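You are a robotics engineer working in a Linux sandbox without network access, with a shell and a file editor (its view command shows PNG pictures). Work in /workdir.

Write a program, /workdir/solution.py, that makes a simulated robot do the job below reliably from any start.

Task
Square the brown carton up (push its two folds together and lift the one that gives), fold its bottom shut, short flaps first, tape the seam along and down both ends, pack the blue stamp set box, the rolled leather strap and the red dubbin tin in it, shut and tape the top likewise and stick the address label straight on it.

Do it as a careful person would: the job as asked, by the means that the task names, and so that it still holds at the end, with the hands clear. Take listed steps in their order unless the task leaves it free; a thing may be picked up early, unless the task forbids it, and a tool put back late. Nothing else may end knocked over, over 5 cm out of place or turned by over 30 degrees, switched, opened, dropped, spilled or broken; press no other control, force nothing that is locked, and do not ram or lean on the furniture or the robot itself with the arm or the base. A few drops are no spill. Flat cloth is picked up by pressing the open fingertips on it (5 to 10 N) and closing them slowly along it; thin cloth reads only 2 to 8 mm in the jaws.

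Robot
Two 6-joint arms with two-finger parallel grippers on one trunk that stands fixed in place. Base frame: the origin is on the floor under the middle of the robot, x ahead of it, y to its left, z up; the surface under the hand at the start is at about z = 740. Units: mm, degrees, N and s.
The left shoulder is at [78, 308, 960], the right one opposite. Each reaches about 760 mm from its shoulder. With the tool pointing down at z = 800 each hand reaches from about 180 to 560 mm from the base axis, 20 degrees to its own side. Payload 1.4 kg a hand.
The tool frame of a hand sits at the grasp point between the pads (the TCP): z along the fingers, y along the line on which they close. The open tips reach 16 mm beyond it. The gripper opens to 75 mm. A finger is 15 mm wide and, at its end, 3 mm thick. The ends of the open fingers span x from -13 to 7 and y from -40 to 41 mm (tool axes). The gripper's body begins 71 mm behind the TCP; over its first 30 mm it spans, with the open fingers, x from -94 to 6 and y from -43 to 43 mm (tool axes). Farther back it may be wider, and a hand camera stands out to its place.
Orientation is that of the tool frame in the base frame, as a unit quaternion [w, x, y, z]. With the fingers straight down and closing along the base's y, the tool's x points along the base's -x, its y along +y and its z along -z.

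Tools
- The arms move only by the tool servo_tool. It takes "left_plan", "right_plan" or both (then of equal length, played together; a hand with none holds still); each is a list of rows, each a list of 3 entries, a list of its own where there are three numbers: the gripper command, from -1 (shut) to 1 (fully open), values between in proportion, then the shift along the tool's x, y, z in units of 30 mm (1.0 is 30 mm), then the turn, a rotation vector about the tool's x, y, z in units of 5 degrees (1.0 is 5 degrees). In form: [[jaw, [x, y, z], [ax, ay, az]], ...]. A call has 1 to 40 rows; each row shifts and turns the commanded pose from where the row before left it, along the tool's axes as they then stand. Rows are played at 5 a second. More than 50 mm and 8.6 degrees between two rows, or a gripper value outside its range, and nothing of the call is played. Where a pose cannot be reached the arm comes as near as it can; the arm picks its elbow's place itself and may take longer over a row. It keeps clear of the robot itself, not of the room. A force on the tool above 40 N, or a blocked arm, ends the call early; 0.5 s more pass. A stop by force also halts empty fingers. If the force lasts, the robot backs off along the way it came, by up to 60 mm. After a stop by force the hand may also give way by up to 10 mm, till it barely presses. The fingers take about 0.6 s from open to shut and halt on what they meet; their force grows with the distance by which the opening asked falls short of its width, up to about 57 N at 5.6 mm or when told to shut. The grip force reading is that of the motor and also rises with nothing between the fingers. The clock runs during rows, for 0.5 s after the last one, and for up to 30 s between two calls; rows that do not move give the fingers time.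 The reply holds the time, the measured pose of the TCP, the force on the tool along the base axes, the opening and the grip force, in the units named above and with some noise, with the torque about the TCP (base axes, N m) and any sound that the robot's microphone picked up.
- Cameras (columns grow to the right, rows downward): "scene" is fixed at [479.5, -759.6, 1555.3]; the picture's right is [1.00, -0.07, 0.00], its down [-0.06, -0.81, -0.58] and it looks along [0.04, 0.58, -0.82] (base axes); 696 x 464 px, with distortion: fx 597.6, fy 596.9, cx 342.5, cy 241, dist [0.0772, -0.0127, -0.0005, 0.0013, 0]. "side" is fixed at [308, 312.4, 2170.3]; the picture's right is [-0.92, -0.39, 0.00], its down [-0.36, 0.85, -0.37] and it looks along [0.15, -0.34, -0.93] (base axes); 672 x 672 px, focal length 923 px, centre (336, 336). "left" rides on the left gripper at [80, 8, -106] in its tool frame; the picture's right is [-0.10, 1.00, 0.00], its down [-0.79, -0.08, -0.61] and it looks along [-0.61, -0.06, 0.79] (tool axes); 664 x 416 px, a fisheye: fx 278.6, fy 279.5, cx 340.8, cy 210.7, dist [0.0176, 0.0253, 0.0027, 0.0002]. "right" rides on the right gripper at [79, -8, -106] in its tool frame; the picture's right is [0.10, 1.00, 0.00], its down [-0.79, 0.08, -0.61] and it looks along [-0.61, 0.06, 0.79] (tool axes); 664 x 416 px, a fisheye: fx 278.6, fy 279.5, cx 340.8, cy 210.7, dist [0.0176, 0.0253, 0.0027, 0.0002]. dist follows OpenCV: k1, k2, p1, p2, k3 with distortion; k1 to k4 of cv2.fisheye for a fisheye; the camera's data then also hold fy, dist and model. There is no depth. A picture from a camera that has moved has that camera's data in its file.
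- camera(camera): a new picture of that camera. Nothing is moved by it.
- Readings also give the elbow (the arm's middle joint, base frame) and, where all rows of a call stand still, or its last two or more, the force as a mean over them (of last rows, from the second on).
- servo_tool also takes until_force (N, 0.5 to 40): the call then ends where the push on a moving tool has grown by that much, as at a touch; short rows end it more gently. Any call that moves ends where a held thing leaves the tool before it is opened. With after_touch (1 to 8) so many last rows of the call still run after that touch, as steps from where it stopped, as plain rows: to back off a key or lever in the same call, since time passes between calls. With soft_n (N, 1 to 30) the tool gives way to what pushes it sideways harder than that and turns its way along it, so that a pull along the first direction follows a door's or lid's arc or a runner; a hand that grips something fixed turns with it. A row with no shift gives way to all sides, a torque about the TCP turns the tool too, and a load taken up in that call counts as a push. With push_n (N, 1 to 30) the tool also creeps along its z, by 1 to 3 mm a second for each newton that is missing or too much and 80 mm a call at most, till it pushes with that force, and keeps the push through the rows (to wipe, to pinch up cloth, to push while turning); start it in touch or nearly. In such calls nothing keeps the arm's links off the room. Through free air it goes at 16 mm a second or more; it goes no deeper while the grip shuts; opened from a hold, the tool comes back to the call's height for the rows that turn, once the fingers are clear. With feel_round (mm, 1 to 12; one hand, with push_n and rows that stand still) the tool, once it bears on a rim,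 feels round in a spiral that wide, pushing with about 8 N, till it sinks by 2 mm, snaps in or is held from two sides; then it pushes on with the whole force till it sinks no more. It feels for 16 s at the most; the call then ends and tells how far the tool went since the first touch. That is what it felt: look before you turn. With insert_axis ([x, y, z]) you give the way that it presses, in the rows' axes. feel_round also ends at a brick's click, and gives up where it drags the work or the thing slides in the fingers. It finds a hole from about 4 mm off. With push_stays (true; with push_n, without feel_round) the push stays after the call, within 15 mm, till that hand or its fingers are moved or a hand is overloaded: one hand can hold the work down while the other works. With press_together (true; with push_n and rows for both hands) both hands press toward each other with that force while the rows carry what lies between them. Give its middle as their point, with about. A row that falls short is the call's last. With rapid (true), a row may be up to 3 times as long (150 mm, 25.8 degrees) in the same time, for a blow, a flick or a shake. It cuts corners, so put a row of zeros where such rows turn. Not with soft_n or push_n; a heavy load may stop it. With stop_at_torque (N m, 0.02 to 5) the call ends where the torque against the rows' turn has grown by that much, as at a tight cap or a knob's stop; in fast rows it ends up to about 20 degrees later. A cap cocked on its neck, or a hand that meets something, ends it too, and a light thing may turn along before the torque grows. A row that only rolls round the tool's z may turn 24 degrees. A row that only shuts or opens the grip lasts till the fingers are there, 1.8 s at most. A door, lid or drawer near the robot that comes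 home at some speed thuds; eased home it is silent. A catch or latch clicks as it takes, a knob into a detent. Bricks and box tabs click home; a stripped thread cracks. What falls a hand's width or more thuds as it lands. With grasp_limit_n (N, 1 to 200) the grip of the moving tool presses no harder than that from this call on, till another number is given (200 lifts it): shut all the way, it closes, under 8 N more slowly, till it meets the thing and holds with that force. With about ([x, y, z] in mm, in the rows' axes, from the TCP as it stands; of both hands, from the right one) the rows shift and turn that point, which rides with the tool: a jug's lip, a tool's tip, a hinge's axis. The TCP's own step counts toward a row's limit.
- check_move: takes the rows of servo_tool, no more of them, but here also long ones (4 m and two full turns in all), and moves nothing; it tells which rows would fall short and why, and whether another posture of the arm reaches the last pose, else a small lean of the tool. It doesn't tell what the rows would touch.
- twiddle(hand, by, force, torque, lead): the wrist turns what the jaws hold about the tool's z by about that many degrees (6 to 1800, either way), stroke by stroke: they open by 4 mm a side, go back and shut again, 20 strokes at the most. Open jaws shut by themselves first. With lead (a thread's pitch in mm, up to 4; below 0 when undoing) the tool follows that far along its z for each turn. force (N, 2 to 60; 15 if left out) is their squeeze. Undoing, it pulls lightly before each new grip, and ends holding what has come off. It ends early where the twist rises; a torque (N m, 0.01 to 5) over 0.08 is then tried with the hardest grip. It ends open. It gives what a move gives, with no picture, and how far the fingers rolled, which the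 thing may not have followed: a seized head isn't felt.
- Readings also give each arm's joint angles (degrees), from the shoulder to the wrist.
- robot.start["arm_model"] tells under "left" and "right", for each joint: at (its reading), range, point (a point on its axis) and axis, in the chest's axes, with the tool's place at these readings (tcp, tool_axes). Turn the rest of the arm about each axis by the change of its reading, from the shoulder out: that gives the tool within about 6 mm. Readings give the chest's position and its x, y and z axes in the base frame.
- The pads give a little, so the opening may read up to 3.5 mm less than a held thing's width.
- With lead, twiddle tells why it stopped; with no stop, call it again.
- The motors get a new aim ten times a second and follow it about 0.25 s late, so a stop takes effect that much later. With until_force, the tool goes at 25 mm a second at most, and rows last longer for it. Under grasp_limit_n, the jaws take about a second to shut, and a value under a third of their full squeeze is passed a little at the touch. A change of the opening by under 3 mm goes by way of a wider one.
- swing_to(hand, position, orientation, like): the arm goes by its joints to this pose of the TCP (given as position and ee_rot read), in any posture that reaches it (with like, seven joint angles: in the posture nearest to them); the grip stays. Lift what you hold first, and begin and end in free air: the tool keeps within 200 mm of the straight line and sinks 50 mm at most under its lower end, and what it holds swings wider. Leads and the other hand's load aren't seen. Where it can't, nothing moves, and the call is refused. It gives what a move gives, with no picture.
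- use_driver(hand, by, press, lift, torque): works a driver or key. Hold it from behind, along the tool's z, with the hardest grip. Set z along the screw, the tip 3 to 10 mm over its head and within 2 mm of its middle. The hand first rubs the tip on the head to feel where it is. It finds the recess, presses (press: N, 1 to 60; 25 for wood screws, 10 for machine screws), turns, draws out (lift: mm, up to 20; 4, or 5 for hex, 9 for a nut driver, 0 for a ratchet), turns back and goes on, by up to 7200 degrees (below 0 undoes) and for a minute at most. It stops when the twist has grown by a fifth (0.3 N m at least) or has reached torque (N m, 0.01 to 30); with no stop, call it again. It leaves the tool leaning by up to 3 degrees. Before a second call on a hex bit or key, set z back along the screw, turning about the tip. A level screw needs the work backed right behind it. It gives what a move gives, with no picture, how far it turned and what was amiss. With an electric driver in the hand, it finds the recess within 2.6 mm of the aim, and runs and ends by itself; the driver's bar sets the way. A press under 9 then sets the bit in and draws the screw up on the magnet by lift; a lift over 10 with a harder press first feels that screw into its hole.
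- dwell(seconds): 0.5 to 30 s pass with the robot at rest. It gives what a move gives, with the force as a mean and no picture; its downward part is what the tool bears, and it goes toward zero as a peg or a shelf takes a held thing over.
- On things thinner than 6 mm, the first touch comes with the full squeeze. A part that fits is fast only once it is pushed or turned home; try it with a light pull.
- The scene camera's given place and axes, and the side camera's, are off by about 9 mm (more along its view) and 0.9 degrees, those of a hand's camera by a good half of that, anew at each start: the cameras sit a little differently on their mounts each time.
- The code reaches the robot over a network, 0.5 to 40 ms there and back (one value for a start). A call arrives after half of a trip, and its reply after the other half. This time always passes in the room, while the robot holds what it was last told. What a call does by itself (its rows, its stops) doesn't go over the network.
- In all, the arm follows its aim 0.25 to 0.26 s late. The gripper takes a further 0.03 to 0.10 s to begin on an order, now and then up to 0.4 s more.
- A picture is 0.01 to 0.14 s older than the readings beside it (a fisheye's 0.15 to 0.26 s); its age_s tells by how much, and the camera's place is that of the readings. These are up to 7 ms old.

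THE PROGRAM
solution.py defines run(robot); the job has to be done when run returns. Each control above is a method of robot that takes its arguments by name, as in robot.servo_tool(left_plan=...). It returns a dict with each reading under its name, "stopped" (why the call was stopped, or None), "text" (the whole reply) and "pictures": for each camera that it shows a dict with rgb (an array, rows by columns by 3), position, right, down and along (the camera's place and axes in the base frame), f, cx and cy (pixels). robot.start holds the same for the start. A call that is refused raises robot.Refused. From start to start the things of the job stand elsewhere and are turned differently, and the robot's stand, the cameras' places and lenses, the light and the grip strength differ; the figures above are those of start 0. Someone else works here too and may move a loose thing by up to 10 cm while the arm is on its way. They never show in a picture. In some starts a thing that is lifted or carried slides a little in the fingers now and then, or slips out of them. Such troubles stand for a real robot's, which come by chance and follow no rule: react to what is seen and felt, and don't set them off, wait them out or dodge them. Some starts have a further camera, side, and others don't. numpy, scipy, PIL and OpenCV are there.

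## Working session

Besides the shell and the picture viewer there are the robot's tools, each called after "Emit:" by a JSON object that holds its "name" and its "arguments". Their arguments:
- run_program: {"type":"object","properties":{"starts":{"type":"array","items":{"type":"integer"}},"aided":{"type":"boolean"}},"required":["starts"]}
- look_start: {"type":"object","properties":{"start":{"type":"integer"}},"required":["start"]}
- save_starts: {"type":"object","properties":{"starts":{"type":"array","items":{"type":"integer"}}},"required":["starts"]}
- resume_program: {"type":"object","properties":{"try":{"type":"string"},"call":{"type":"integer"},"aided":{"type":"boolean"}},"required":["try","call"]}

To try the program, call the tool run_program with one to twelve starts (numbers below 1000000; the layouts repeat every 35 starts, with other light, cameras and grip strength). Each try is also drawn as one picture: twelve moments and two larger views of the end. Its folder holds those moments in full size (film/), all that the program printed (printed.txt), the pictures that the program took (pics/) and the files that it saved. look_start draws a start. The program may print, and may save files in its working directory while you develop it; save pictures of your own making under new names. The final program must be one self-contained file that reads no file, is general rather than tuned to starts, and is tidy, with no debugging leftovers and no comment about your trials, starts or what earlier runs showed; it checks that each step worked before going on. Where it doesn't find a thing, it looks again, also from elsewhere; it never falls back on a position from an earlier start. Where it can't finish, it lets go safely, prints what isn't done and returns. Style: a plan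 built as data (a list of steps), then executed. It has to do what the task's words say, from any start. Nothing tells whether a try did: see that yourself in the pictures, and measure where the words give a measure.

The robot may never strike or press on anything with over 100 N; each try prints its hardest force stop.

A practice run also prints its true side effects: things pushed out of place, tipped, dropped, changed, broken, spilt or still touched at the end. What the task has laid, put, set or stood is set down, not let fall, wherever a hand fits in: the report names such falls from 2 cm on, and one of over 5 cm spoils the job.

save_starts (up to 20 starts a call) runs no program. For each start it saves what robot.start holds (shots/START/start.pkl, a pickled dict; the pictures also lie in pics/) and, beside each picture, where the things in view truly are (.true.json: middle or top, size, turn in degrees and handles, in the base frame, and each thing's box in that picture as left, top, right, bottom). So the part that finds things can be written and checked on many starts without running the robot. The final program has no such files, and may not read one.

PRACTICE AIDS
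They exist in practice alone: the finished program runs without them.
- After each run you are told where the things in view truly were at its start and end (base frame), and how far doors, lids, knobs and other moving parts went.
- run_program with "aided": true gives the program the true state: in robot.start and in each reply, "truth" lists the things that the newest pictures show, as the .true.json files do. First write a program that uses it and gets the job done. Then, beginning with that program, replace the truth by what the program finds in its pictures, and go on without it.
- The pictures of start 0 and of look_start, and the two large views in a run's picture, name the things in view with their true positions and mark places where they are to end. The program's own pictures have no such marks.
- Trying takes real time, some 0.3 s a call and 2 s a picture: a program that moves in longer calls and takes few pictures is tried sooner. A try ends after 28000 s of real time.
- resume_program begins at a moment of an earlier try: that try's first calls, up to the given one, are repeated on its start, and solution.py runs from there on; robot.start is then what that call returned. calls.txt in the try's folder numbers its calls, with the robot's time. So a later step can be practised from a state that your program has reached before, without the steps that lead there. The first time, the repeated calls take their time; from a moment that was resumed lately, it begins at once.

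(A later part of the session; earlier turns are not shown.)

View /workdir/v/a.png

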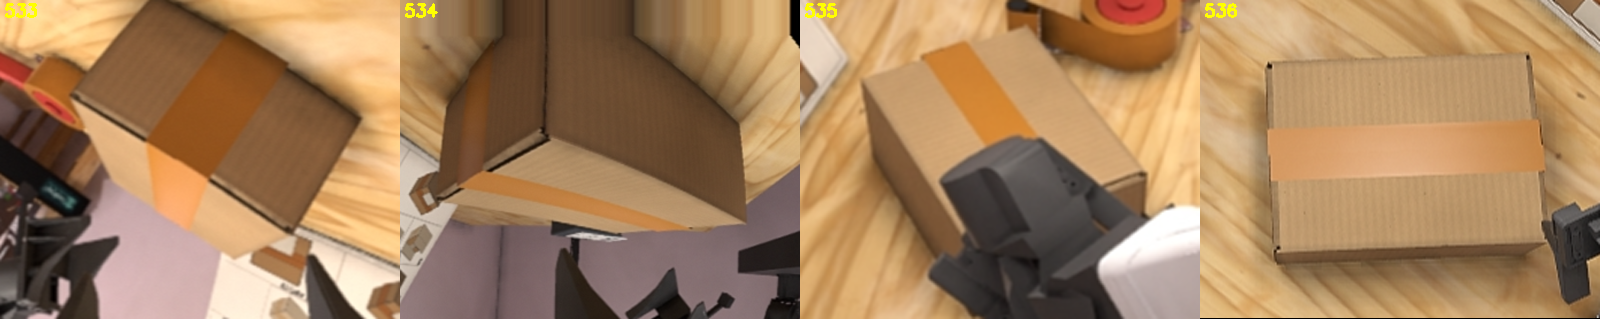

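```bash
cd /workdir && cat src/f_job.py
```

```text
from e_see import *
# ---------------------------------------------------------------------------------------------- looking about

# Stops of the left and right hand: x, y, z, yaw, pitch, roll.
SURVEY = [((330, 200, 960, 0, 0, 0), (330, -330, 960, 0, 0, 0)), ((380, 200, 900, 0, 0, 45), (400, -300, 900, 0, 0, -45)),
          ((380, 220, 900, 0, 0, -50), (400, -300, 900, 0, 0, 60)), ((420, 280, 920, 25, 25, 0), (420, -130, 930, 35, 10, 0)),
          ((470, 220, 930, 0, 25, 0), (470, -230, 1000, 60, 35, 0)), ((480, 150, 900, 0, 45, 60), (500, -300, 920, 30, 35, -70)),
          ((400, 80, 930, -30, 10, 0), (480, -420, 920, -10, 25, 0)), ((480, -70, 950, -45, 35, 0), (330, -520, 950, -20, 0, 0)),
          ((450, -30, 920, -90, 30, 0), (380, -500, 920, -75, 30, 0)), ((440, -150, 990, -60, 45, 0), (440, -560, 940, -10, 22, 0)),
          ((480, -80, 960, -60, 40, -50), (400, -480, 880, 0, 0, 90))]
# Where a thing is sought when it is not where it was last seen: the middle and the reach of (x, y, yaw).
HAUNTS = {'flat carton': ((450, -130, 0), (200, 240, 35)), 'tape gun': ((480, -520, 10), (200, 260, 70)),
          'label': ((570, 110, -10), (200, 240, 55)), 'tray': ((400, 120, 0), (200, 240, 30)),
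          'stamp set box': ((440, 20, 0), (230, 380, 90)), 'dubbin tin': ((420, 20, 0), (230, 380, 0)),
          'leather strap': ((420, 20, 0), (230, 380, 0))}
WORK = np.array([475.0, -240, 27])  # where both hands reach all round the carton
TURNING = np.array([465.0, -275, 8])
PACKING = np.array([475.0, -275, 30])
SIGHT = turn(Y, 16) @ shift(-80, 0, 106)  # the tool, from a line of sight that passes the fingers


class Job:
    """The rig, and what is known about the things on the table."""

    def __init__(self, robot):
        self.rig = Rig(robot)
        self.left, self.right = self.rig.arms
        self.shapes, self.places = dict(SHAPES), {}
        self.guises = {name: [shape] for name, shape in dict(SHAPES, carton=OPENED).items()}  # how each thing may be lying
        self.holding, self.grasp = {}, {}
        self.gun_home = self.brace = None

    def note(self, name, place, shape=None):
        self.shapes[name] = shape or self.shapes[name]
        self.places[name] = np.array(place, float)
        self.rig.room[name] = self.shapes[name].blocks(self.places[name])

    def frame(self, name):
        return self.shapes[name].frame(self.places[name])

    def hold(self, arm, name, grasp, body):
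        self.holding[arm], self.grasp[arm], arm.held = name, grasp, carry(inv(grasp), body)
        self.guises[name] = [SHAPES[name], *GUISES.get(name, ())]
        self.rig.room.pop(name, None)

    def let_go(self, arm):
        """Notes that what a hand held now lies under it."""
        name, T = self.holding.pop(arm), arm.here @ inv(self.grasp[arm])
        arm.held, arm.weight = NOTHING, NO_FORCE
        self.note(name, np.r_[origin(T)[:2], yaw_of(T)])

    def behind_carton(self, points, eyes):
        line = points[..., None, :] + unit(eyes - points)[..., None, :] * np.arange(20, 320, 12)[:, None]
        return off_blocks(vec(*np.moveaxis(line, -1, 0), 6), self.rig.room.get('carton', [])).min(-1) < 0

    def rest(self, arm):
        self.rig.travel(arm, shift(290, 400 if arm is self.left else -450, 980) @ aim(0, 10))

    def watch(self, arm, target, distance=260, slant=20, side=0 * Z, away_from=None):
        """Turns a hand's camera on a point: from near where the hand is, from one side, or from well away from a place."""
        yaw, pitch, roll, share = every(np.arange(-120, 121, 15), slant + np.array([0, -12, 12, 24]), (0, -40, 40), (1, 0.85, 1.2))
        eyes = pose(target) @ aim(yaw, pitch, roll) @ shift(z=-distance * share)
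        poses = eyes @ SIGHT
        cost = norm(arm.joints(poses) - arm.q) / 12 + np.abs(pitch - slant) / 4 + np.abs(share - 1) * 20
        cost += 30 * self.behind_carton(target, origin(eyes)) + 150 * (eyes[:, :3, 2] @ side)
        if away_from is not None:
            cost -= np.minimum(norm(origin(poses) - away_from), 200) / 8
        self.rig.travel(arm, poses[self.rig.choose(arm, poses[:, None], cost, opening=75)], None if arm.held.size else 75)

    def match(self, shape, views, guess, reach, tries):
        """Fits a shape in the views that show most of where it may be. Gives how sure the fit is, and the place."""
        def best(points):
            return sorted(views, key=lambda v: -np.multiply(*v.sample(v.open, points[None])).mean())[:6]
        if tries > 400:
            area = patch(*(guess[:2] + np.outer(np.linspace(-1, 1, 5), reach[:2])).T, TABLE + 30)
            guess, reach = shape.fit(best(area), guess, reach, tries), np.minimum(reach, 15)
        corners = shape.outline(guess)[:, 0]
        views = [v for v in best(corners) if isinstance(shape, Carton) or not self.behind_carton(corners.mean(0), origin(v.T))]
        if not views:
            return 0, guess
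        place = shape.fit(views, guess, reach)
        edges, colour = shape.evidence(place, views)
        return min(1.5 * edges, colour) if shape.marks else edges, place

    def search(self, name, views, guess, reach, tries=400):
        """Tells whether a thing is within reach of a guessed place, and notes where."""
        best = 0.42
        for shape in self.guises[name]:
            sureness, place = self.match(shape, views, np.array(guess, float), np.array(reach, float), tries)
            if sureness > best:
                self.note(name, place, shape)
                best = sureness
            if best > 0.8:
                break
        return best > 0.42

    def zones(self, name):
        """Where to seek a thing, the likeliest place first: a guess, a reach and a number of tries for each."""
        before = self.places.get(name)
        if name == 'carton':
            zones = [(before, (25, 25, 10, 12, 6, 6, 6, 6), 400), (before, (120, 120, 35, 12, 3, 3, 3, 3), 3000)]
            if self.shapes[name] is OPENED:
                return zones + [(np.r_[before[:3], 45, np.zeros(4)], (120, 150, 35, 45, 0, 0, 0, 0), 3000)]
            return zones + [(before, (30, 30, 12, 6, 60, 60, 60, 60), 3000)]
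        middle, wide = HAUNTS[name]
        near = [(before, np.minimum(wide, (20, 20, 8)), 400), (before, (130, 130, 180 if name in GUISES else 35), 3000)]
        return near * (before is not None) + [(middle, wide, 3000)]

    def find(self, name, arms, views=None):
        """Looks for a thing where it was, then wherever it may be, then from elsewhere. Tells how far it has moved."""
        before, zones = self.places.get(name), self.zones(name)
        for attempt in range(4):
            views = views or [study(v) for v in self.rig.look(*arms)]
            if any(self.search(name, views, *zone) for zone in zones):
                moved = self.places[name] - (self.places[name] if before is None else before)
                return norm(moved[:3] * [1, 1, 2])
            target = zones[-1 if attempt > 1 else 0][0][:2]
            for arm in arms if attempt < 3 else ():
                self.watch(arm, np.r_[target, TABLE + 40], 360, 30, away_from=origin(arm.goal))
            views = None
        raise Failed(f'the {name} is nowhere to be seen')

    def find_again(self, name):
        """Looks for a thing if it has been lost."""
        if name not in self.rig.room:
            x, y, _ = self.places[name]
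            arm = self.left if y > 0 else self.right
            self.watch(arm, vec(x, y, TABLE + 40), 300, 10)
            self.find(name, [arm])

    def approach(self, name, arms, go):
        """Lets go() bring the hands up to a thing until the thing proves to be still in its place."""
        for _ in range(4):
            go()
            ready = [arm.goal for arm in arms]
            if self.find(name, arms) < 10 and all(arm.goal is T for arm, T in zip(arms, ready)):
                return
        raise Failed(f'the {name} keeps moving')

    def find_carton(self):
        for arm in self.rig.arms:
            self.watch(arm, origin(self.frame('carton')), 380, 45)
        self.find('carton', self.rig.arms)
        return self.places['carton']


def survey(job):
    rig, views = job.rig, []
    for number, stops in enumerate(SURVEY):
        ways = {arm: np.linspace(*arm.joints(np.array([arm.goal, shift(*stop[:3]) @ aim(*stop[3:])])), 6)[1:]
                for arm, stop in zip(rig.arms, stops)}
        rig.move({arm: arm.true_tool(q, arm.loads(), arm.flaws) for arm, q in ways.items()}, step=45)
        views += rig.look(*rig.arms, fixed=number in (0, 8))
    support = calibrate(rig, views)
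    require(np.median(support) > 60, 'the cameras do not agree')
    views = [study(v) for v in views]
    for name in HAUNTS:
        job.find(name, [job.right if HAUNTS[name][0][1] < 0 else job.left], views)


# ----------------------------------------------------------------------------------- squaring and turning over

def clear_spot(job):
    """Where the carton can be opened and leant over without touching anything, as near the work place as can be."""
    x, y, yaw = job.places['flat carton']
    spots = vec(*every(np.clip(x, 430, 480) + np.array([0, -20]), y - np.arange(40, 171, 10), np.clip(yaw + np.arange(-20, 21, 10), 0, 20)))
    leant = OPENED.outline(np.c_[spots, np.tile([-45, 0, 0, 0, 0], (len(spots), 1))]).reshape(len(spots), -1, 3)
    others = [b for name in HAUNTS if name != 'flat carton' for b in job.rig.room[name]]
    gaps = off_blocks(np.pad(leant, ((0, 0), (0, 0), (0, 1))), others).min(-1)
    return spots[np.argmax(np.minimum(gaps, 35) * 10 - norm((spots - WORK) * [1, 1, 3]))]


def upper_fold(angle):
    """Where the right fold is, from the middle of the wall on the table, when the end walls have risen by the angle."""
    return shift(0, -(LONG - 2) - (2 * WIDE - 4) * cos(angle), 4 + (2 * WIDE - 4) * sin(angle))


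# The end walls' angle, the share of the way to the clear spot, the fingertips' gap to the folds and their height over them,
# the right hand's lean away from the carton, and how far its finger reaches down past the fold.
OPENING = np.array([(2, 0, 9, 60, 25, 0), (2, 0, 9, 14, 25, 0), (2, 0, 8, 1, 25, 0), (2, 0, -2, 0, 25, 0), (9, 0, -3, 0, 25, 0),
                    (25, 0, -3, 0, 22, 0), (42, 0, -3, 0, 15, 0), (60, 0, -3, 0, 6, 1), (70, 0, -3, 2, 0, 2), (80, .5, -3, 2, -5, 3),
                    (90, 1, -3, 2, -10, 4), (93, 1, -2, 2, -25, 9), *((angle, 1, 0, 3, -38, 17) for angle in (95, 108, 122, 136))])


def square_up(job):
    for height, force in ((0, 22), (1.5, 25), (-1.5, 25), (3, 28), (0, 28)):
        if 'carton' in job.places and job.find_carton()[3] < 13:
            return
        push_folds(job, 'carton' if 'carton' in job.places else 'flat carton', height, force)
    raise Failed('the carton does not stay square')


def opening_paths(job, name, height):
    """Each hand's way and opening. A flat fold gives only if it is pushed right between its layers, so one fingertip
    pushes while the other slides on the table and sets the height. As the right fold rises, the finger rolls over it."""
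    rig, (angle, share, gap, lift, lean, depth) = job.rig, OPENING.T
    start = job.places[name][:3].copy()
    if name == 'carton':
        start[:2], ajar = origin(OPENED.parts(job.places[name])[NEAR])[:2], 90 - job.places[name][3]
        if ajar > 4.5:
            angle, lean, depth = np.maximum(angle, ajar), np.minimum(lean, 6), np.maximum(depth, 12)
    x, y, yaw = (start + np.outer(share, clear_spot(job) - start)).T
    more, pitch, twist = (a[:, None] for a in every((0, -6, 7, -11), (12, 22, 32, 42, 50), (0, 15, 30, -15, -30)))
    cost = (np.abs(more) * 1.5 + pitch / 3 + np.maximum(twist / 4, -twist))[:, 0]
    hands = {job.left: (-1, shift(0, LONG - 2 + gap, 4 + lift + 6 * (OPENING[:, 0] > 65)), 37, 0, 4),
             job.right: (1, shift(0, -gap, height + lift) @ upper_fold(angle), lean, depth, 10 + height)}
    ways, openings = {}, {}
    for arm, (side, fold, lean, depth, level) in hands.items():
        axes = turn(X, side * (lean + more)) @ shift(0, -0.3 * depth, -depth) @ aim(-side * twist, pitch)
        ahead, higher, slope = side * axes[:, :1, 1, 0], axes[:, :1, 2, 0], np.abs(axes[:, :1, 2, 1])
        corner = np.clip(ahead * 100, -7.5, 7.5)  # of the fingertip's edge, the point that meets the fold first
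        spans = np.clip((level - higher * corner - 7.5 * np.abs(higher)) / (slope + 1e-9), 6, 40 if np.min(depth) == 0 else 6)
        paths = spot(x, y, TABLE, yaw) @ fold @ axes @ shift(-corner, -side * spans / 2) @ BY_TIP
        best = rig.choose(arm, paths, cost, opening=spans[0, 0] - 6, touching=4, graze=8, ignore=[name], other=NOTHING)
        ways[arm], openings[arm] = paths[best], spans[best, 0] - 6
    return ways, openings


def push_folds(job, name, height, force):
    """Pushes the folds together, and lifts the right one if it gives."""
    rig, left, right = job.rig, job.left, job.right

    def come():
        ways, openings = opening_paths(job, name, height)
        for arm in rig.arms:
            rig.travel(arm, ways[arm][0], openings[arm])

    def go(part, push, left_down, right_down, step):
        """Tells by how much the hands are too far apart: they are held back unless the fold gives."""
        pushes = {left: -0.7 * push * along - left_down * Z, right: push * along - right_down * Z}
        rig.move({arm: path[part] for arm, path in ways.items()}, pushes, step=step)
        return (change(left.goal, left.here) - change(right.goal, right.here))[:3] @ along
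    job.approach(name, rig.arms, come)
    ways, openings = opening_paths(job, name, height)
    along = job.frame(name)[:3, 1]
    if name == 'flat carton':
        del rig.room[name]
        job.note('carton', np.r_[apply(job.frame(name), -WIDE * Y)[:2], job.places[name][2], 88, np.zeros(4)], OPENED)
    rig.move({arm: path[1] for arm, path in ways.items()}, step=25, settle=1, openings=openings)
    rig.move({arm: path[2] for arm, path in ways.items()}, step=6, settle=1)
    apart = [go(*part) for part in ((3, 5, 4, 4, 3), (3, force, 9, 1, 4), (4, force, 9, 0, 4), (4, 7, 6, 0, 4), (slice(5, 7), 7, 6, 0, 8))]
    if min(apart) < -25 or apart[-1] > apart[1] + 12:
        go(slice(5, 2, -1), 2, 4, 0, 8)
        go(slice(2, None, -1), 0, 0, 0, 15)
        return
    go(7, 4, 4, 0, 8)
    go(slice(8, 13), 3, 0, 2, 10)
    job.note('carton', np.r_[clear_spot(job), np.zeros(5)])
    lean_over(job, ways[right][12:])


def lean_over(job, arc):
    """Bearing on the upper fold, bends the end walls well past upright, so that they spring back to square."""
    rig, left, right = job.rig, job.left, job.right
    along = job.frame('carton')[:3, 1]
    rig.move({}, {right: 2.5 * along - 7 * Z})
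    rig.move({left: [pose(30 * along + 25 * Z) @ left.goal, pose(170 * along + 100 * Z) @ left.goal]}, {left: 0 * Z}, step=30)
    rig.move({right: arc[1:]}, step=10)
    rig.wait(5)
    rig.move({right: arc[-2::-1]}, {right: -1 * Z}, step=14)
    rig.move({right: pose(25 * Z - 45 * along) @ arc[0]}, {right: 0 * Z})


def put_carton(job, shape, destination, within=30):
    """Sees to it that the carton lies this way up at about this place."""
    place = job.find_carton()
    if job.shapes['carton'] is not shape or norm((place[:3] - destination) * [1, 1, 3]) > within:
        carry_carton(job, shape, destination)
        place = job.find_carton()
    require(job.shapes['carton'] is shape, 'the carton has not turned over')
    job.guises['carton'] = [shape]
    require(norm((place[:3] - destination) * [1, 1, 3]) <= within, 'the carton is not in its place')


def carrying_paths(job, shape, destination):
    """The ways of both hands, and of the middles of the end walls that they squeeze."""
    rig, left, right = job.rig, job.left, job.right
    carton, place = job.shapes['carton'], job.places['carton']
    angle, lift, out, back, gap = np.array([
        (0, 0, 0, 0, 25), (0, 0, 0, 0, 10), (0, 0, 0, 0, 0), (0, 16, 0, 0, 0), (0, 18, .5, 0, 0), (0, 18, 1, 0, 0),
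        *((angle, 18, 1, 0, 0) for angle in range(15, 91, 15)), (90, 18, 1, .5, 0), (90, 16, 1, 1, 0), (90, 1, 1, 1, 0),
        (90, 1, 1, 1, 3), (90, 1, 1, 1, 25)]).T
    angle, midway = (0 * angle, (place[:3] + destination) / 2) if shape is carton else (angle, TURNING)
    points = apply(inv(carton.frame(place)), carton.outline(place).reshape(-1, 3))
    x, y, yaw = (place[:3] + np.outer(out, midway - place[:3]) + np.outer(back, destination - midway)).T
    frames = spot(x, y, TABLE + lift - apply(turn(Y, angle), points)[..., 2].min(-1), yaw) @ turn(Y, angle)
    walls = frames @ inv(carton.frame(place)) @ carton.parts(place)[[1, 3], None] @ shift(2 + gap)
    spin, tilt = every(np.arange(0, 360, 10), (15, 25, 35, 42))
    around, lean = (a[:, None] for a in every(np.arange(-10, 81, 10), (32, 29, 26)))
    pivots = turn(Y, -around) @ turn(X, lean - 0.5 * (yaw - TURNING[2])) @ aim() @ shift(2, -40, -15)
    ways = {left: walls[0] @ (turn(X, spin) @ aim(180, 90 - tilt) @ BY_TIP)[:, None], right: pose(origin(walls[1])) @ turn(Z, yaw) @ pivots}
    costs, swept = {left: tilt / 4, right: -2 * lean[:, 0]}, [block(frames, points.min(0), points.max(0))]
    context = dict(opening=75, touching=14, ignore=['carton'], also=swept, other=NOTHING)
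    return {arm: T[rig.choose(arm, T, costs[arm], **context)] for arm, T in ways.items()}, origin(walls)


def carry_carton(job, shape, destination):
    """Lifts the carton by its end walls and sets it down, if need be a quarter turn on, with its near side up.

    The left hand's two fingertips turn it; one of the right hand's is the pivot.
    """
    rig, left, right = job.rig, job.left, job.right

    def come():
        for arm, path in carrying_paths(job, shape, destination)[0].items():
            rig.travel(arm, path[0], 75)
    job.approach('carton', rig.arms, come)
    carton, place = job.shapes['carton'], job.places['carton']
    job.guises['carton'] = list({carton, shape})
    come()
    paths, walls = carrying_paths(job, shape, destination)
    for first, last, force, step in ((1, 2, 0, 12), (2, 3, 0, 4), (2, 3, 12, 4), (3, 12, 12, 10), (12, 15, 12, 9), (15, 16, 0, 1), (16, 17, 0, 12)):
        inward = force * unit(walls[1, last - 1] - walls[0, last - 1])
        rig.move({arm: path[first:last] for arm, path in paths.items()}, {left: inward, right: -inward}, step=step, settle=first == 1)
    job.note('carton', np.r_[destination, place[3], place[4:] * (shape is carton)], shape)


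# ------------------------------------------------------------------------------------------------ the tape gun

ROLLER = np.array([142.0, -51, 0])
GUN_BALLS = np.array([(x, -16, 0, 17) for x in range(-140, -30, 25)] + [(*p, 30) for p in circle(26, 0, 37, 11, 6)]
                     + [(105, -30, -10, 18), (140, -48, 14, 14), (140, -48, -14, 14)], float)
CARRYING_GRASPS = shift(np.array([-64] * 6 + [-85]), -16.5, 0) @ aim(0, np.array([0, 10, 20, 30, 40, 50, 50]))
TAPING_GRASPS = shift(-42, -16.5, 0) @ aim(0, np.array([15]), 180)
GUN_STAND = spot(385, -605, 769, 42) @ shift(42, 16.5)


def take_gun(job, grasps):
    rig, arm = job.rig, job.right

    def way_in():
        paths = shift(z=np.array([75, 30, 0])) @ job.frame('tape gun') @ grasps[:, None]
        return paths[rig.choose(arm, paths, np.arange(len(grasps)) * 6, opening=60, touching=14, ignore=['tape gun'])]
    job.approach('tape gun', [arm], lambda: rig.travel(arm, way_in()[0], 60))
    path = way_in()
    rig.move({arm: path[1:]}, step=20, settle=2)
    rig.jaws({arm: 0})
    require(15 < arm.width < 28, 'the tape gun is not in the hand')
    hold_gun(job, inv(job.frame('tape gun')) @ path[-1])
    job.gun_home = job.gun_home or (job.frame('tape gun'), job.grasp[arm])
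    rig.move({arm: shift(z=45) @ arm.goal}, step=10)


def hold_gun(job, grasp):
    job.hold(job.right, 'tape gun', grasp, GUN_BALLS)
    job.right.weight = -4.2 * Z, apply(inv(grasp), (15, 0, 0))


def seat_of_gun(view, tool):
    """The taping grasp as it now is, from the outline of the red disc in the tape roll."""
    view.arms = NOTHING
    red = cv2.morphologyEx((study(view).colours['red'] > 0).astype(np.uint8), cv2.MORPH_OPEN, np.ones((7, 7)))
    outlines = cv2.findContours(red, cv2.RETR_EXTERNAL, cv2.CHAIN_APPROX_NONE)[0]
    require(outlines, 'the tape gun is not in the hand')
    disc, slid = cv2.convexHull(max(outlines, key=cv2.contourArea)), np.zeros(4)

    def grasp(x):
        return TAPING_GRASPS[0] @ shift(*x[:3]) @ turn(Y, x[3])

    def pixels(x):
        return view.project(apply(tool @ inv(grasp(x)), circle(37, 23.5, 37, 11, 60)))[0]

    def misfit(x):
        return np.r_[[cv2.pointPolygonTest(disc, tuple(uv), True) for uv in pixels(x)[shown]], x / (5, 1.5, 1, 8)]
    for _ in range(3):
        shown = pixels(slid)[:, 1] > 12
        slid = least_squares(lambda x: misfit(x - 100), slid + 100, loss='soft_l1', diff_step=1e-3).x - 100
    require(shown.sum() > 10 and np.median(np.abs(misfit(slid))) < 2, 'the tape gun sits askew')
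    return grasp(slid)


def check_gun(job):
    arm = job.right
    hold_gun(job, seat_of_gun(job.rig.look(arm, fixed=False)[0], arm.here))


def lay_gun(job, T):
    rig, arm = job.rig, job.right
    down = T @ job.grasp[arm]
    rig.travel(arm, shift(z=45) @ down, step=30, settle=1)
    rig.move({arm: shift(z=1) @ down}, step=8)
    job.let_go(arm)
    rig.jaws({arm: 60})
    rig.move({arm: shift(z=70) @ down}, step=20)


def park_gun(job):
    job.find_again('tape gun')
    if norm(change(job.frame('tape gun'), GUN_STAND) * [1, 1, 1, 2, 2, 2]) > 25:
        take_gun(job, CARRYING_GRASPS)
        lay_gun(job, GUN_STAND)


def slide_carton(job, way):
    """Draws the shut carton over the table with two fingertips on its top."""
    rig, left = job.rig, job.left
    job.rest(job.right)
    tips = job.frame('carton') @ shift(0, 85, TOP) @ aim(*every((-90, -105, -75), (40, 50, 60, 68))) @ BY_TIP
    paths = pose(np.outer([0, 0, 1, 1], way) + np.outer([40, 0, 0, 40], Z)) @ tips[:, None]
    path = paths[rig.choose(left, paths, opening=75, ignore=['carton'])]
    rig.travel(left, path[0], 75)
    for T, push in zip(path[1:], (-12 * Z, 7 * unit(way) - 12 * Z, 0 * Z)):
        rig.move({left: T}, {left: push}, step=8)
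    job.note('carton', job.places['carton'] + np.pad(way[:2], (0, 6)))


def return_gun(job):
    if not job.gun_home:
        return
    home, grasp = job.gun_home
    distances = np.arange(0, 200, 10)
    for _ in range(3):
        gaps = off_blocks(carry(shift(y=-distances) @ home, GUN_BALLS), job.rig.room['carton']).min(-1)
        if gaps[0] > 30:
            break
        require(job.shapes['carton'] is UPRIGHT and job.places['carton'][4:].min() > 75, 'the carton is in the way')
        slide_carton(job, distances[np.argmax(np.minimum(gaps, 55))] * Y)
        job.find_carton()
    park_gun(job)
    take_gun(job, grasp[None])
    lay_gun(job, home)
    require(job.find('tape gun', [job.right]) < 35, 'the tape gun is not back in its place')
```

```bash
cd /workdir && cat src/c_rig.py src/h_plan.py src/z_dev.py
```

```text
from b_cam import *
# ----------------------------------------------------------------------------------------------------- motion

STIFFNESS = np.radians([300, 350, 280, 12, 12, 12])  # N m a degree
FRICTION = np.array([0.05, 0.27, 0.15, 0.68, 0.58, 1.0])  # degrees by which a moving joint trails
NOTHING = np.zeros((0, 4))
NO_FORCE = (np.zeros(3), FINGERTIP)
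# An arm's flaws: nudge of its camera's mount (6), nudge of its base (6), joint offsets (6), degrees of give a N m (4).
USUAL_FLAWS = np.r_[np.zeros(18), 0.05, 0.0, 0.36, 0.75]
FLAW_SPREAD = np.r_[[5] * 3, [.5] * 3, [4] * 3, [.6] * 3, [1.0] * 3, [2.5] * 3, .1, .1, .3, .3]


class Arm:
    """One arm: where it is read, where it truly is, and what it was last told."""

    def __init__(self, name, reply):
        self.name = name
        self.chain = Chain(reply['arm_model'][name], pose(reply['chest position'], np.array(reply['chest axes']).T))
        self.flaws = USUAL_FLAWS
        self.opening, self.held, self.weight = 75.0, NOTHING, NO_FORCE
        self.read(reply)
        self.restart()

    def read(self, reply):
        w, x, y, z = reply[self.name + '_ee_rot']
        self.reading = pose(reply[self.name + '_position'], Rotation.from_quat([x, y, z, w]).as_matrix())
        self.q = self.chain.joints(self.reading)
        self.width = reply[self.name + '_width']

    def restart(self):
        """Goes on from the reading, as the robot does after a stop."""
        self.command, self.push = self.reading, NO_FORCE
        self.trim, self.drag = np.zeros(6), np.zeros(6)
        self.goal = self.here

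    def loads(self, push=None):
        force, point = push or self.push
        return [self.weight, (-force, point)]

    def stance(self, flaws):
        return nudge(pose(self.chain.base), flaws[6:12]) @ pose(-self.chain.base)

    def unread(self, q, loads, flaws):
        """The part of the joint angles that the motors do not read."""
        return flaws[12:18] + sum(self.chain.torques(q, loads)) * np.r_[0, flaws[18:], 0]

    def true_tool(self, q, loads, flaws):
        return self.stance(flaws) @ self.chain.tool(q + self.unread(q, loads, flaws))

    def true_camera(self, view, flaws):
        mount = inv(self.chain.tool(view.posture[0])) @ view.given
        return self.true_tool(*view.posture, flaws) @ mount @ nudge(np.eye(4), flaws[:6])

    @property
    def here(self):
        return self.true_tool(self.q, self.loads(), self.flaws)

    @property
    def above(self):
        """How far the hand is above where it was sent."""
        return self.here[2, 3] - self.goal[2, 3]

    def joints(self, T, push=None):
        """The joint readings at which the tool is truly at T."""
        true = self.chain.joints(inv(self.stance(self.flaws)) @ T)
        return true - self.unread(true - self.flaws[12:18], self.loads(push), self.flaws)

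    def balls(self, q=None, opening=None):
        q = self.q if q is None else q
        true = q + self.unread(q, self.loads(), self.flaws)
        balls = self.chain.balls(true, self.width if opening is None else opening, self.held)
        balls[..., :3] = apply(self.stance(self.flaws), balls[..., :3])
        return balls

    def orders(self, path, push, opening):
        """The openings and poses to command so that the tool follows true poses, ahead of the joints' friction and give."""
        q = self.joints(np.array([self.goal, *path]), push)
        share = np.minimum(np.arange(len(q)) / min(len(path), 5), 1)[:, None]
        old, new = (self.chain.torques(q, self.loads(p))[1] for p in (self.push, push))
        give = (old * (1 - share) + new * share) / STIFFNESS
        openings, orders = np.linspace(self.opening, opening, len(q)), []
        for k in range(1, len(q)):
            self.drag = np.clip(self.drag + (q[k] - q[k - 1]) / 0.5, -1, 1)
            self.trim = self.trim * np.exp(-norm(q[k] - q[k - 1]) / 30)
            angles = np.clip(q[k] - give[k] + self.drag * FRICTION + self.trim, *(self.chain.limits + [[.7], [-.7]]))
            orders.append((openings[k], self.chain.tool(angles)))
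        self.goal, self.push, self.opening = path[-1], push, opening
        return orders

    def rows(self, orders):
        """The rows that give these orders, each with the order that it leads up to."""
        rows = []
        for opening, target in orders:
            way = change(self.command, target)
            parts = int(max(norm(way[:3]) / 49, norm(way[3:]) / 8.5)) + 1
            for T in nudge(self.command, np.outer(np.arange(1, parts + 1) / parts, way)):
                step, self.command = change(np.eye(4), inv(self.command) @ T), T
                rows.append(([opening / 37.5 - 1, list(step[:3] / 30), list(step[3:] / 5)], (opening, T)))
        return rows


class Rig:
    """Both arms and the cameras. Poses are true ones, and travel keeps clear of the blocks in room."""

    def __init__(self, robot):
        self.robot = robot
        self.left, self.right = self.arms = [Arm(name, robot.start) for name in ('left', 'right')]
        self.fixed = {name: np.zeros(6) for name in ('scene', 'side') if name in robot.start['pictures']}
        self.room = dict(FURNITURE)
        self.heard = ''
        self.random = np.random.default_rng(0)

    def other(self, arm):
        return self.right if arm is self.left else self.left

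    def take(self, reply):
        for arm in self.arms:
            arm.read(reply)
        self.heard += f" {reply.get('heard') or ''}"
        return reply

    def wait(self, seconds):
        self.take(self.robot.dwell(seconds=seconds))

    def play(self, paths, pushes=None, openings=None, **options):
        """Leads arms along their paths together, a pose a row. A push is a force, or a force and a point of the tool."""
        pushes = {arm: (pushes or {}).get(arm, arm.push) for arm in paths}
        pushes = {arm: p if isinstance(p, tuple) else (p, FINGERTIP) for arm, p in pushes.items()}
        for arm, path in paths.items():
            require(arm.chain.slack(arm.joints(np.array(path))).min() > -1.5, f'the {arm.name} hand cannot reach')
        self.send({arm: arm.orders(path, pushes[arm], (openings or {}).get(arm, arm.opening)) for arm, path in paths.items()}, options)

    def send(self, orders, options):
        """Gives the arms their orders. If they stop only because a flap has slid off the fingers, they go on."""
        plans = {arm: arm.rows(each) for arm, each in orders.items()}
        count = max(map(len, plans.values()))
        for arm, rows in plans.items():
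            rows += arm.rows(orders[arm][-1:]) * (count - len(rows))
        for first in range(0, count, 40):
            part = {arm.name + '_plan': [row for row, _ in rows[first:first + 40]] for arm, rows in plans.items()}
            reply = self.take(self.robot.servo_tool(**part, **options))
            trouble = reply['stopped'] or next((key for key in reply if 'out of reach' in key), None)
            slid = re.search(r'row (\d+) \((\w+) hand\): the held thing left', trouble or '')
            if slid and not getattr(self, slid[2]).held.size:
                rest = {arm: [order for _, order in plans[arm][first + int(slid[1]) - 1:]] if arm in plans else [(arm.opening, arm.command)]
                        for arm in self.arms}
                for arm in self.arms:
                    arm.command = arm.reading
                return self.send(rest, options)
            if trouble:
                for arm in self.arms if reply['stopped'] else orders:
                    arm.restart()
                raise Failed(f'the move was stopped: {trouble}')

    def move(self, goals, pushes=None, step=12, rows=1, settle=0, **options):
        """Moves arms in straight lines through their poses, by step mm a row."""
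        goals = {**{arm: arm.goal for arm in pushes or {}}, **goals}
        goals = {arm: np.reshape(T, (-1, 4, 4)) for arm, T in goals.items()}
        paths = {arm: [arm.goal] for arm in goals}
        legs = max(map(len, goals.values()))
        for leg in range(legs):
            ways = {arm: change(paths[arm][-1], T[min(leg, len(T) - 1)]) for arm, T in goals.items()}
            count = max(max(norm(w[:3]) / step, norm(w[3:]) / min(step / 2, 6.5)) for w in ways.values())
            count = int(np.ceil(max(count, rows, 3 / legs if pushes else 1)))
            for arm, way in ways.items():
                paths[arm] += list(nudge(paths[arm][-1], np.outer(np.arange(1, count + 1) / count, way)))
        self.play({arm: path[1:] for arm, path in paths.items()}, pushes, **options)
        self.settle(goals, settle)

    def settle(self, arms, tries=2):
        """Trims the commands until the hands, in free air, are where they were sent."""
        for _ in range(tries):
            off = [arm for arm in arms if norm(change(arm.here, arm.goal) * [1, 1, 1, 1.5, 1.5, 1.5]) > 1.8]
            for arm in off:
                error = arm.joints(arm.goal) - arm.q
                arm.trim = arm.trim + error
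            if off:
                self.play({arm: [arm.goal] for arm in off})

    def feel_down(self, arm, T, step):
        """Lowers a hand toward a pose in short steps, until something bears it."""
        way, free = change(arm.goal, T), arm.above
        count = int(np.ceil(-way[2] / step))
        for stop in nudge(arm.goal, np.outer(np.arange(1, count + 1) / count, way)):
            self.move({arm: stop})
            if arm.above - free > 4.5:
                self.move({arm: shift(z=arm.above - free - 1) @ stop})
                return

    def jaws(self, openings, force=200):
        for arm, opening in openings.items():
            arm.opening = opening
        self.move({arm: arm.goal for arm in openings}, rows=4 if force == 200 else 7, grasp_limit_n=force)

    def gaps(self, arm, q, opening=None, touching=0, graze=0, ignore=(), also=(), other=None):
        """The arm's gaps to each thing in the room and to the other arm; its first balls may be touching things."""
        balls = arm.balls(q, opening)
        groups = [group for name, group in self.room.items() if name not in ignore] + [also]
        gaps = [off_blocks(balls[..., touching:, :], group).min(-1) + graze for group in groups]
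        other = self.other(arm).balls() if other is None else other
        return vec(*gaps, off_balls(balls, other).min(-1) - 28 if other.size else np.inf)

    def rate(self, arm, paths, **context):
        """How comfortably the arm does each of some paths: under zero, it cannot."""
        q = arm.joints(paths)
        slack = arm.chain.slack(q).min(-1)
        ease = np.minimum(1.5 * (slack - 2), 25)
        fit = slack > 0
        if fit.any():
            ease[fit] = np.minimum(ease[fit], self.gaps(arm, q[fit], **context).min((-2, -1)))
        return np.where(fit, ease, ease - 100)

    def choose(self, arm, paths, cost=0, **context):
        """The number of the path that suits the arm best."""
        ease = self.rate(arm, paths, **context)
        require(ease.max() > -3, f'the {arm.name} hand has no room to work')
        return np.argmax(np.where(ease >= min(ease.max(), 2), ease - cost, -np.inf))

    def route(self, arm, goal, opening):
        """A way by the joints to the goal that keeps clear of everything, found on a random roadmap."""
        ends = arm.joints(np.array([arm.goal, goal]))
        require(arm.chain.slack(ends[1]) > 0, f'the {arm.name} hand cannot reach')
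        weights = np.array([7, 7, 6, 4, 3, 1.5])

        def gaps(q):
            return np.concatenate([self.gaps(arm, q, width) for width in sorted({arm.opening, opening})], -1)

        def free(q):
            wanted = (end_gaps + 0.1 * norm((q[:, None] - ends) * weights)[..., None]).min(1)
            return (gaps(q) > np.minimum(wanted, 20)).all(-1)

        def line(a, b, step):
            return np.linspace(a, b, int(norm((b - a) * weights) / step) + 2)
        nodes, shut, end_gaps = ends, [], np.minimum(gaps(ends), 22) - 3
        for spread in (0, 12, 20, 30, 45):
            new = ends[0] + self.random.random((5 * spread, 1)) * (ends[1] - ends[0])
            new = new + self.random.normal(0, spread, new.shape) * [.6, .8, 1, 1.4, 1, 1]
            if spread:
                nodes = np.r_[nodes, new[(arm.chain.slack(new) > 3) & free(new)]]
            lengths = (norm((nodes[:, None] - nodes) * weights) + 30) ** (1.15 if spread else 1)
            for _ in range(150):
                for i, j in shut:
                    lengths[i, j] = lengths[j, i] = np.inf
                before = shortest_path(lengths, indices=0, return_predecessors=True)[1]
                if before[1] < 0:
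                    break
                stops = [1]
                while stops[0]:
                    stops.insert(0, before[stops[0]])
                legs = list(zip(stops, stops[1:]))
                bad = [(i, j) for i, j in legs if not free(line(nodes[i], nodes[j], 12)).all()]
                if not bad:
                    return np.concatenate([line(nodes[i], nodes[j], 4)[1:] for i, j in legs])
                shut += bad
        raise Failed(f'the {arm.name} hand finds no free way')

    def travel(self, arm, goal, opening=None, step=45, settle=0):
        """Takes a hand through free air to a pose, setting its opening on the way."""
        opening = arm.opening if opening is None else opening
        way = arm.true_tool(self.route(arm, goal, opening), arm.loads(), arm.flaws)
        path = [arm.goal]
        for T in way[:-1]:
            d = change(path[-1], T)
            if max(norm(d[:3]) / (step - 5), norm(d[3:]) / 6) > 1:
                path.append(T)
        arm.opening = opening
        self.play({arm: path[1:] + [goal]}, {arm: NO_FORCE})
        self.settle([arm], settle)

    def withdraw(self, arm):
        """Takes the load off a hand and draws it back or up, whichever way is freest."""
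        arm.goal, arm.trim = arm.here, np.zeros(6)
        ways = unit(np.array([Z, Z - arm.goal[:3, 2], -arm.goal[:3, 2]]))
        paths = pose(ways[:, None] * np.arange(0, 81, 10)[:, None]) @ arm.goal
        q = arm.joints(paths)
        reached = np.minimum.accumulate(arm.chain.slack(q) > min(arm.chain.slack(arm.q) - 0.5, 4), 1)
        best = np.argmax(np.where(reached, np.minimum(self.gaps(arm, q).min(-1), 30), 0).sum(1))
        self.move({arm: paths[best, max(reached[best].sum() - 1, 0)]}, {arm: NO_FORCE})

    def look(self, *arms, fixed=True):
        """Pictures from the cameras of these arms and from the fixed ones."""
        if arms:
            self.wait(0.5)
        views = []
        for source in [*arms, *(self.fixed if fixed else ())]:
            name = getattr(source, 'name', source)
            view = View(name, self.robot.camera(camera=name)['pictures'][name])
            if source in arms:
                view.posture = source.q, source.loads()
                view.T = source.true_camera(view, source.flaws)
            else:
                view.T = nudge(view.given, self.fixed[name])
            view.arms = np.concatenate([arm.balls() for arm in self.arms])
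            views.append(view)
        return views
from g_job import *
# --------------------------------------------------------------------------------------------------- the plan


def clear_hands(job):
    for arm in job.rig.arms:
        job.rest(arm)


PLAN = [
    ('find the things', survey),
    ('square the carton up', square_up),
    ('lay the tape gun ready', park_gun),
    ('stand the carton bottom up', put_carton, BOTTOM_UP, WORK),
    ('fold the bottom shut', fold_shut, WORK),
    ('tape the bottom', tape_seam),
    ('lay the carton on its side', put_carton, ON_ITS_SIDE, TURNING),
    ('stand the carton upright', put_carton, UPRIGHT, PACKING),
    ('pack the stamp set box', pack, 'stamp set box'),
    ('pack the leather strap', pack, 'leather strap'),
    ('pack the dubbin tin', pack, 'dubbin tin'),
    ('fold the top shut', fold_shut, PACKING),
    ('tape the top', tape_seam),
    ('draw the carton within easy reach', draw_near),
    ('stick the label on', stick_label),
    ('see that the label sits straight', check_label),
]
TIDYING = [
    ('put the tape gun back', return_gun),
    ('take the hands clear', clear_hands),
]


def recover(job, arm):
    """Frees a hand after a mishap: it lays down what it still holds, and what it has lost is noted as lost."""
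    job.rig.wait(1)
    name = job.holding.get(arm)
    if name and arm.width < 10:
        job.let_go(arm)
        del job.rig.room[name]
    job.rig.withdraw(arm)
    if arm not in job.holding:
        arm.held = NOTHING
    elif name == 'tape gun':
        lay_gun(job, GUN_STAND)
    else:
        set_down(job, arm, down_to(footing(job, job.places[name]) @ job.grasp[arm]))
    job.rest(arm)


def succeeds(job, what, action, *arguments):
    try:
        action(job, *arguments)
    except (Failed, job.rig.robot.Refused) as trouble:
        print(f'Could not {what}: {trouble}.')
        return False
    return True


def carry_out(job, what, step, *arguments):
    """Tries a step a few times. While the tape is tried again, the left hand goes on holding the flaps down."""
    for _ in range(5):
        if succeeds(job, what, step, *arguments):
            return True
        for arm in [job.right] if step is tape_seam else job.rig.arms[::-1]:
            any(succeeds(job, f'free the {arm.name} hand', recover, arm) for _ in range(3))
    succeeds(job, 'free the left hand', recover, job.left)
    return False


def run(robot):
    job, undone = Job(robot), []
    for step in PLAN:
        if undone or not carry_out(job, *step):
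            undone.append(step[0])
    for step in TIDYING:
        if not carry_out(job, *step):
            undone.append(step[0])
    print(f"Not done: {'; '.join(undone)}." if undone else 'The carton is packed, taped and labelled.')
from h_plan import *
import pickle, sys, types, base64, zlib, contextlib, traceback, time
np.set_printoptions(precision=1, suppress=True, linewidth=200)
def I(v): return ','.join(str(int(round(float(x)))) for x in v)
class Tap:
    def __init__(s, robot, n):
        s.r, s.start, s.Refused, s.n, s.truth, s.t = robot, robot.start, robot.Refused, n, {}, 0
    def __getattr__(s, name):
        def call(**k):
            r = getattr(s.r, name)(**k); s.n += 1; s.t = r.get('time', s.t)
            if name == 'camera': s.truth.update({t['name']: t for t in r.get('truth', [])})
            else: s.last = r
            if set(str(r.get('heard') or '').replace(',', ' ').split()) - {'rip'}: print('   ', s.n, 'heard', r['heard'])
            if r.get('stopped'): print('   ', s.n, 'STOP', r['stopped'])
            for key in r:
                if 'out of reach' in key:
                    print('   ', s.n, key[:10], r[key])
            return r
        return call
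LOG, FITS, STATES, VERBOSE = [], [], {}, 1
def tell(tap):
    out = []
    for k, t in sorted(tap.truth.items()):
        if 'now' in t:
            if abs(t['now']) > 2 and abs(t['now']-90) > 1.5 and k[13:] not in ('back wall', 'right wall'): out.append(''.join(w[:2 if w == 'back' else 1] for w in k.split()[2:]) + '=%d' % t['now'])
        elif k == 'brown carton': out.append(f"{I(t['centre'])} y{t['yaw']:.0f} t{t['tilt']}")
    return ' '.join(out)
def pack_view(v):
    d = {k: getattr(v, k) for k in ('name', 'given', 'T', 'focal', 'centre', 'fisheye', 'dist', 'posture', 'arms', 'n')}
    d['png'] = cv2.imencode('.png', v.rgb)[1]; return d
def instrument():
    look, search, play, evidence = Rig.look, Job.search, Rig.play, Shape.evidence
    def look2(s, *a, **k):
        s.robot.truth = {}; V = look(s, *a, **k)
        for i, v in enumerate(V): v.n = s.robot.n - len(V) + 1 + i; LOG.append({**pack_view(v), 'truth': dict(s.robot.truth)})
        return V
    def evidence2(s, x, views):
        e = evidence(s, x, views); FITS.append((s, x, [v.n for v in views], e))
        return e
    def search2(s, name, *a, **k):
        n0 = len(FITS); ok = search(s, name, *a, **k)
        if len(FITS) == n0: print('  see', name, 'hidden'); return ok
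        f = max(FITS[n0:], key=lambda f: min(1.5 * f[3][0], f[3][1]) if f[0].marks else f[3][0])
        if VERBOSE or not ok or f[3][0] < .45: print('  see', s.rig.robot.n, name, I(f[1]), 'ev', *[I(np.array(f[3][:1 + bool(f[0].marks)]) * 100) for f in FITS[n0:]], '' if ok else 'NO', *(['|', tell(s.rig.robot)] if name == 'carton' else [])); return ok
    def play2(s, paths, *a, **k):
        try: play(s, paths, *a, **k)
        finally:
            if TRACE[0] <= s.step <= TRACE[1] and hasattr(s.robot, 'r') and 'last' in s.robot.__dict__:
                who = [f for f in traceback.extract_stack()[:-1] if f.name not in ('move', 'jaws', '<lambda>')][-1]
                if who.name not in ('settle', 'travel', 'survey'):
                    n = s.robot.n
                    if FILM:
                        fixed, s.fixed = s.fixed, {c: x for c, x in s.fixed.items() if c in FILM}; s.look(*[a for a in s.arms if a.name in FILM]); s.fixed = fixed
                    print('   ', n, who.name[:9], *[f"{a.name[0]} e{I(change(a.goal, a.here))} F{I(s.robot.last[a.name + '_ft_force'])} w{a.width:.0f}/{s.robot.last[a.name + '_gripper_force']:.0f}" for a in paths], *(['|', tell(s.robot)] if FILM else []))
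    seat = seat_of_gun
    def seat2(v, T):
        g = seat(v, T); print('  held', v.n, change(np.eye(4), inv(TAPING_GRASPS[0]) @ g)); return g
    globals()['seat_of_gun'] = seat2
    Rig.look, Job.search, Rig.play, Shape.evidence = look2, search2, play2, evidence2
def peek(job):
    rig=job.rig; fixed, rig.fixed = rig.fixed, {'scene': rig.fixed['scene']}; rig.look(); rig.fixed = fixed; return rig.robot.truth
class Held(Shape): pass
def register():
    m = sys.modules['sol'] = types.ModuleType('sol'); m.__dict__.update(globals())
    for c in list(globals().values()):
        if isinstance(c, type) and c.__module__ == Failed.__module__ and c is not Failed: c.__module__ = 'sol'
def run(robot):
    register(); instrument()
    with open('out.txt', 'w', buffering=1) as f, contextlib.redirect_stdout(f):
        if STATE:
            first, n, job = pickle.loads(zlib.decompress(base64.b64decode(STATE))); job.rig.robot = Tap(robot, n); job.shapes.update(SHAPES)
            for k, v in dict(guises={}, holding={}, gun_home=None, brace=(job.left.goal, job.left.push)).items(): job.__dict__.setdefault(k, v)
            job.guises.update({n: [s, *GUISES.get(n, ())] for n, s in SHAPES.items()})
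            if 'carton' in job.shapes:
                c = job.shapes['carton']; job.guises['carton'] = [s for s in (OPENED, BOTTOM_UP, ON_ITS_SIDE, UPRIGHT) if (s.lying, s.shut) == (c.lying, c.shut)]; job.shapes['carton'] = job.guises['carton'][0]
        else: first, job = 0, Job(Tap(robot, 0))
        tap = job.rig.robot
        try:
            for k, (name, step, *args) in list(enumerate(PLAN + TIDYING))[first:LAST + 1]:
                job.rig.step = k
                if RETRY: require(carry_out(job, name, step, *args), 'gave up')
                else: step(job, *args)
                job.rig.wait(0.5); job.rig.robot = None; STATES[k + 1] = tap.n, pickle.dumps((k + 1, tap.n, job)); job.rig.robot = tap
                print(f'DONE {k} {name} call {tap.n} t={tap.t:.0f}')
        except Exception as e:
            print('FAIL', tap.n, repr(e), [f'{f.name}:{f.lineno}' for f in traceback.extract_tb(e.__traceback__)[1:]])
            job.rig.look(*job.rig.arms)
    pickle.dump((LOG, FITS), open('log.pkl', 'wb')); pickle.dump(STATES, open('states.pkl', 'wb'))
```

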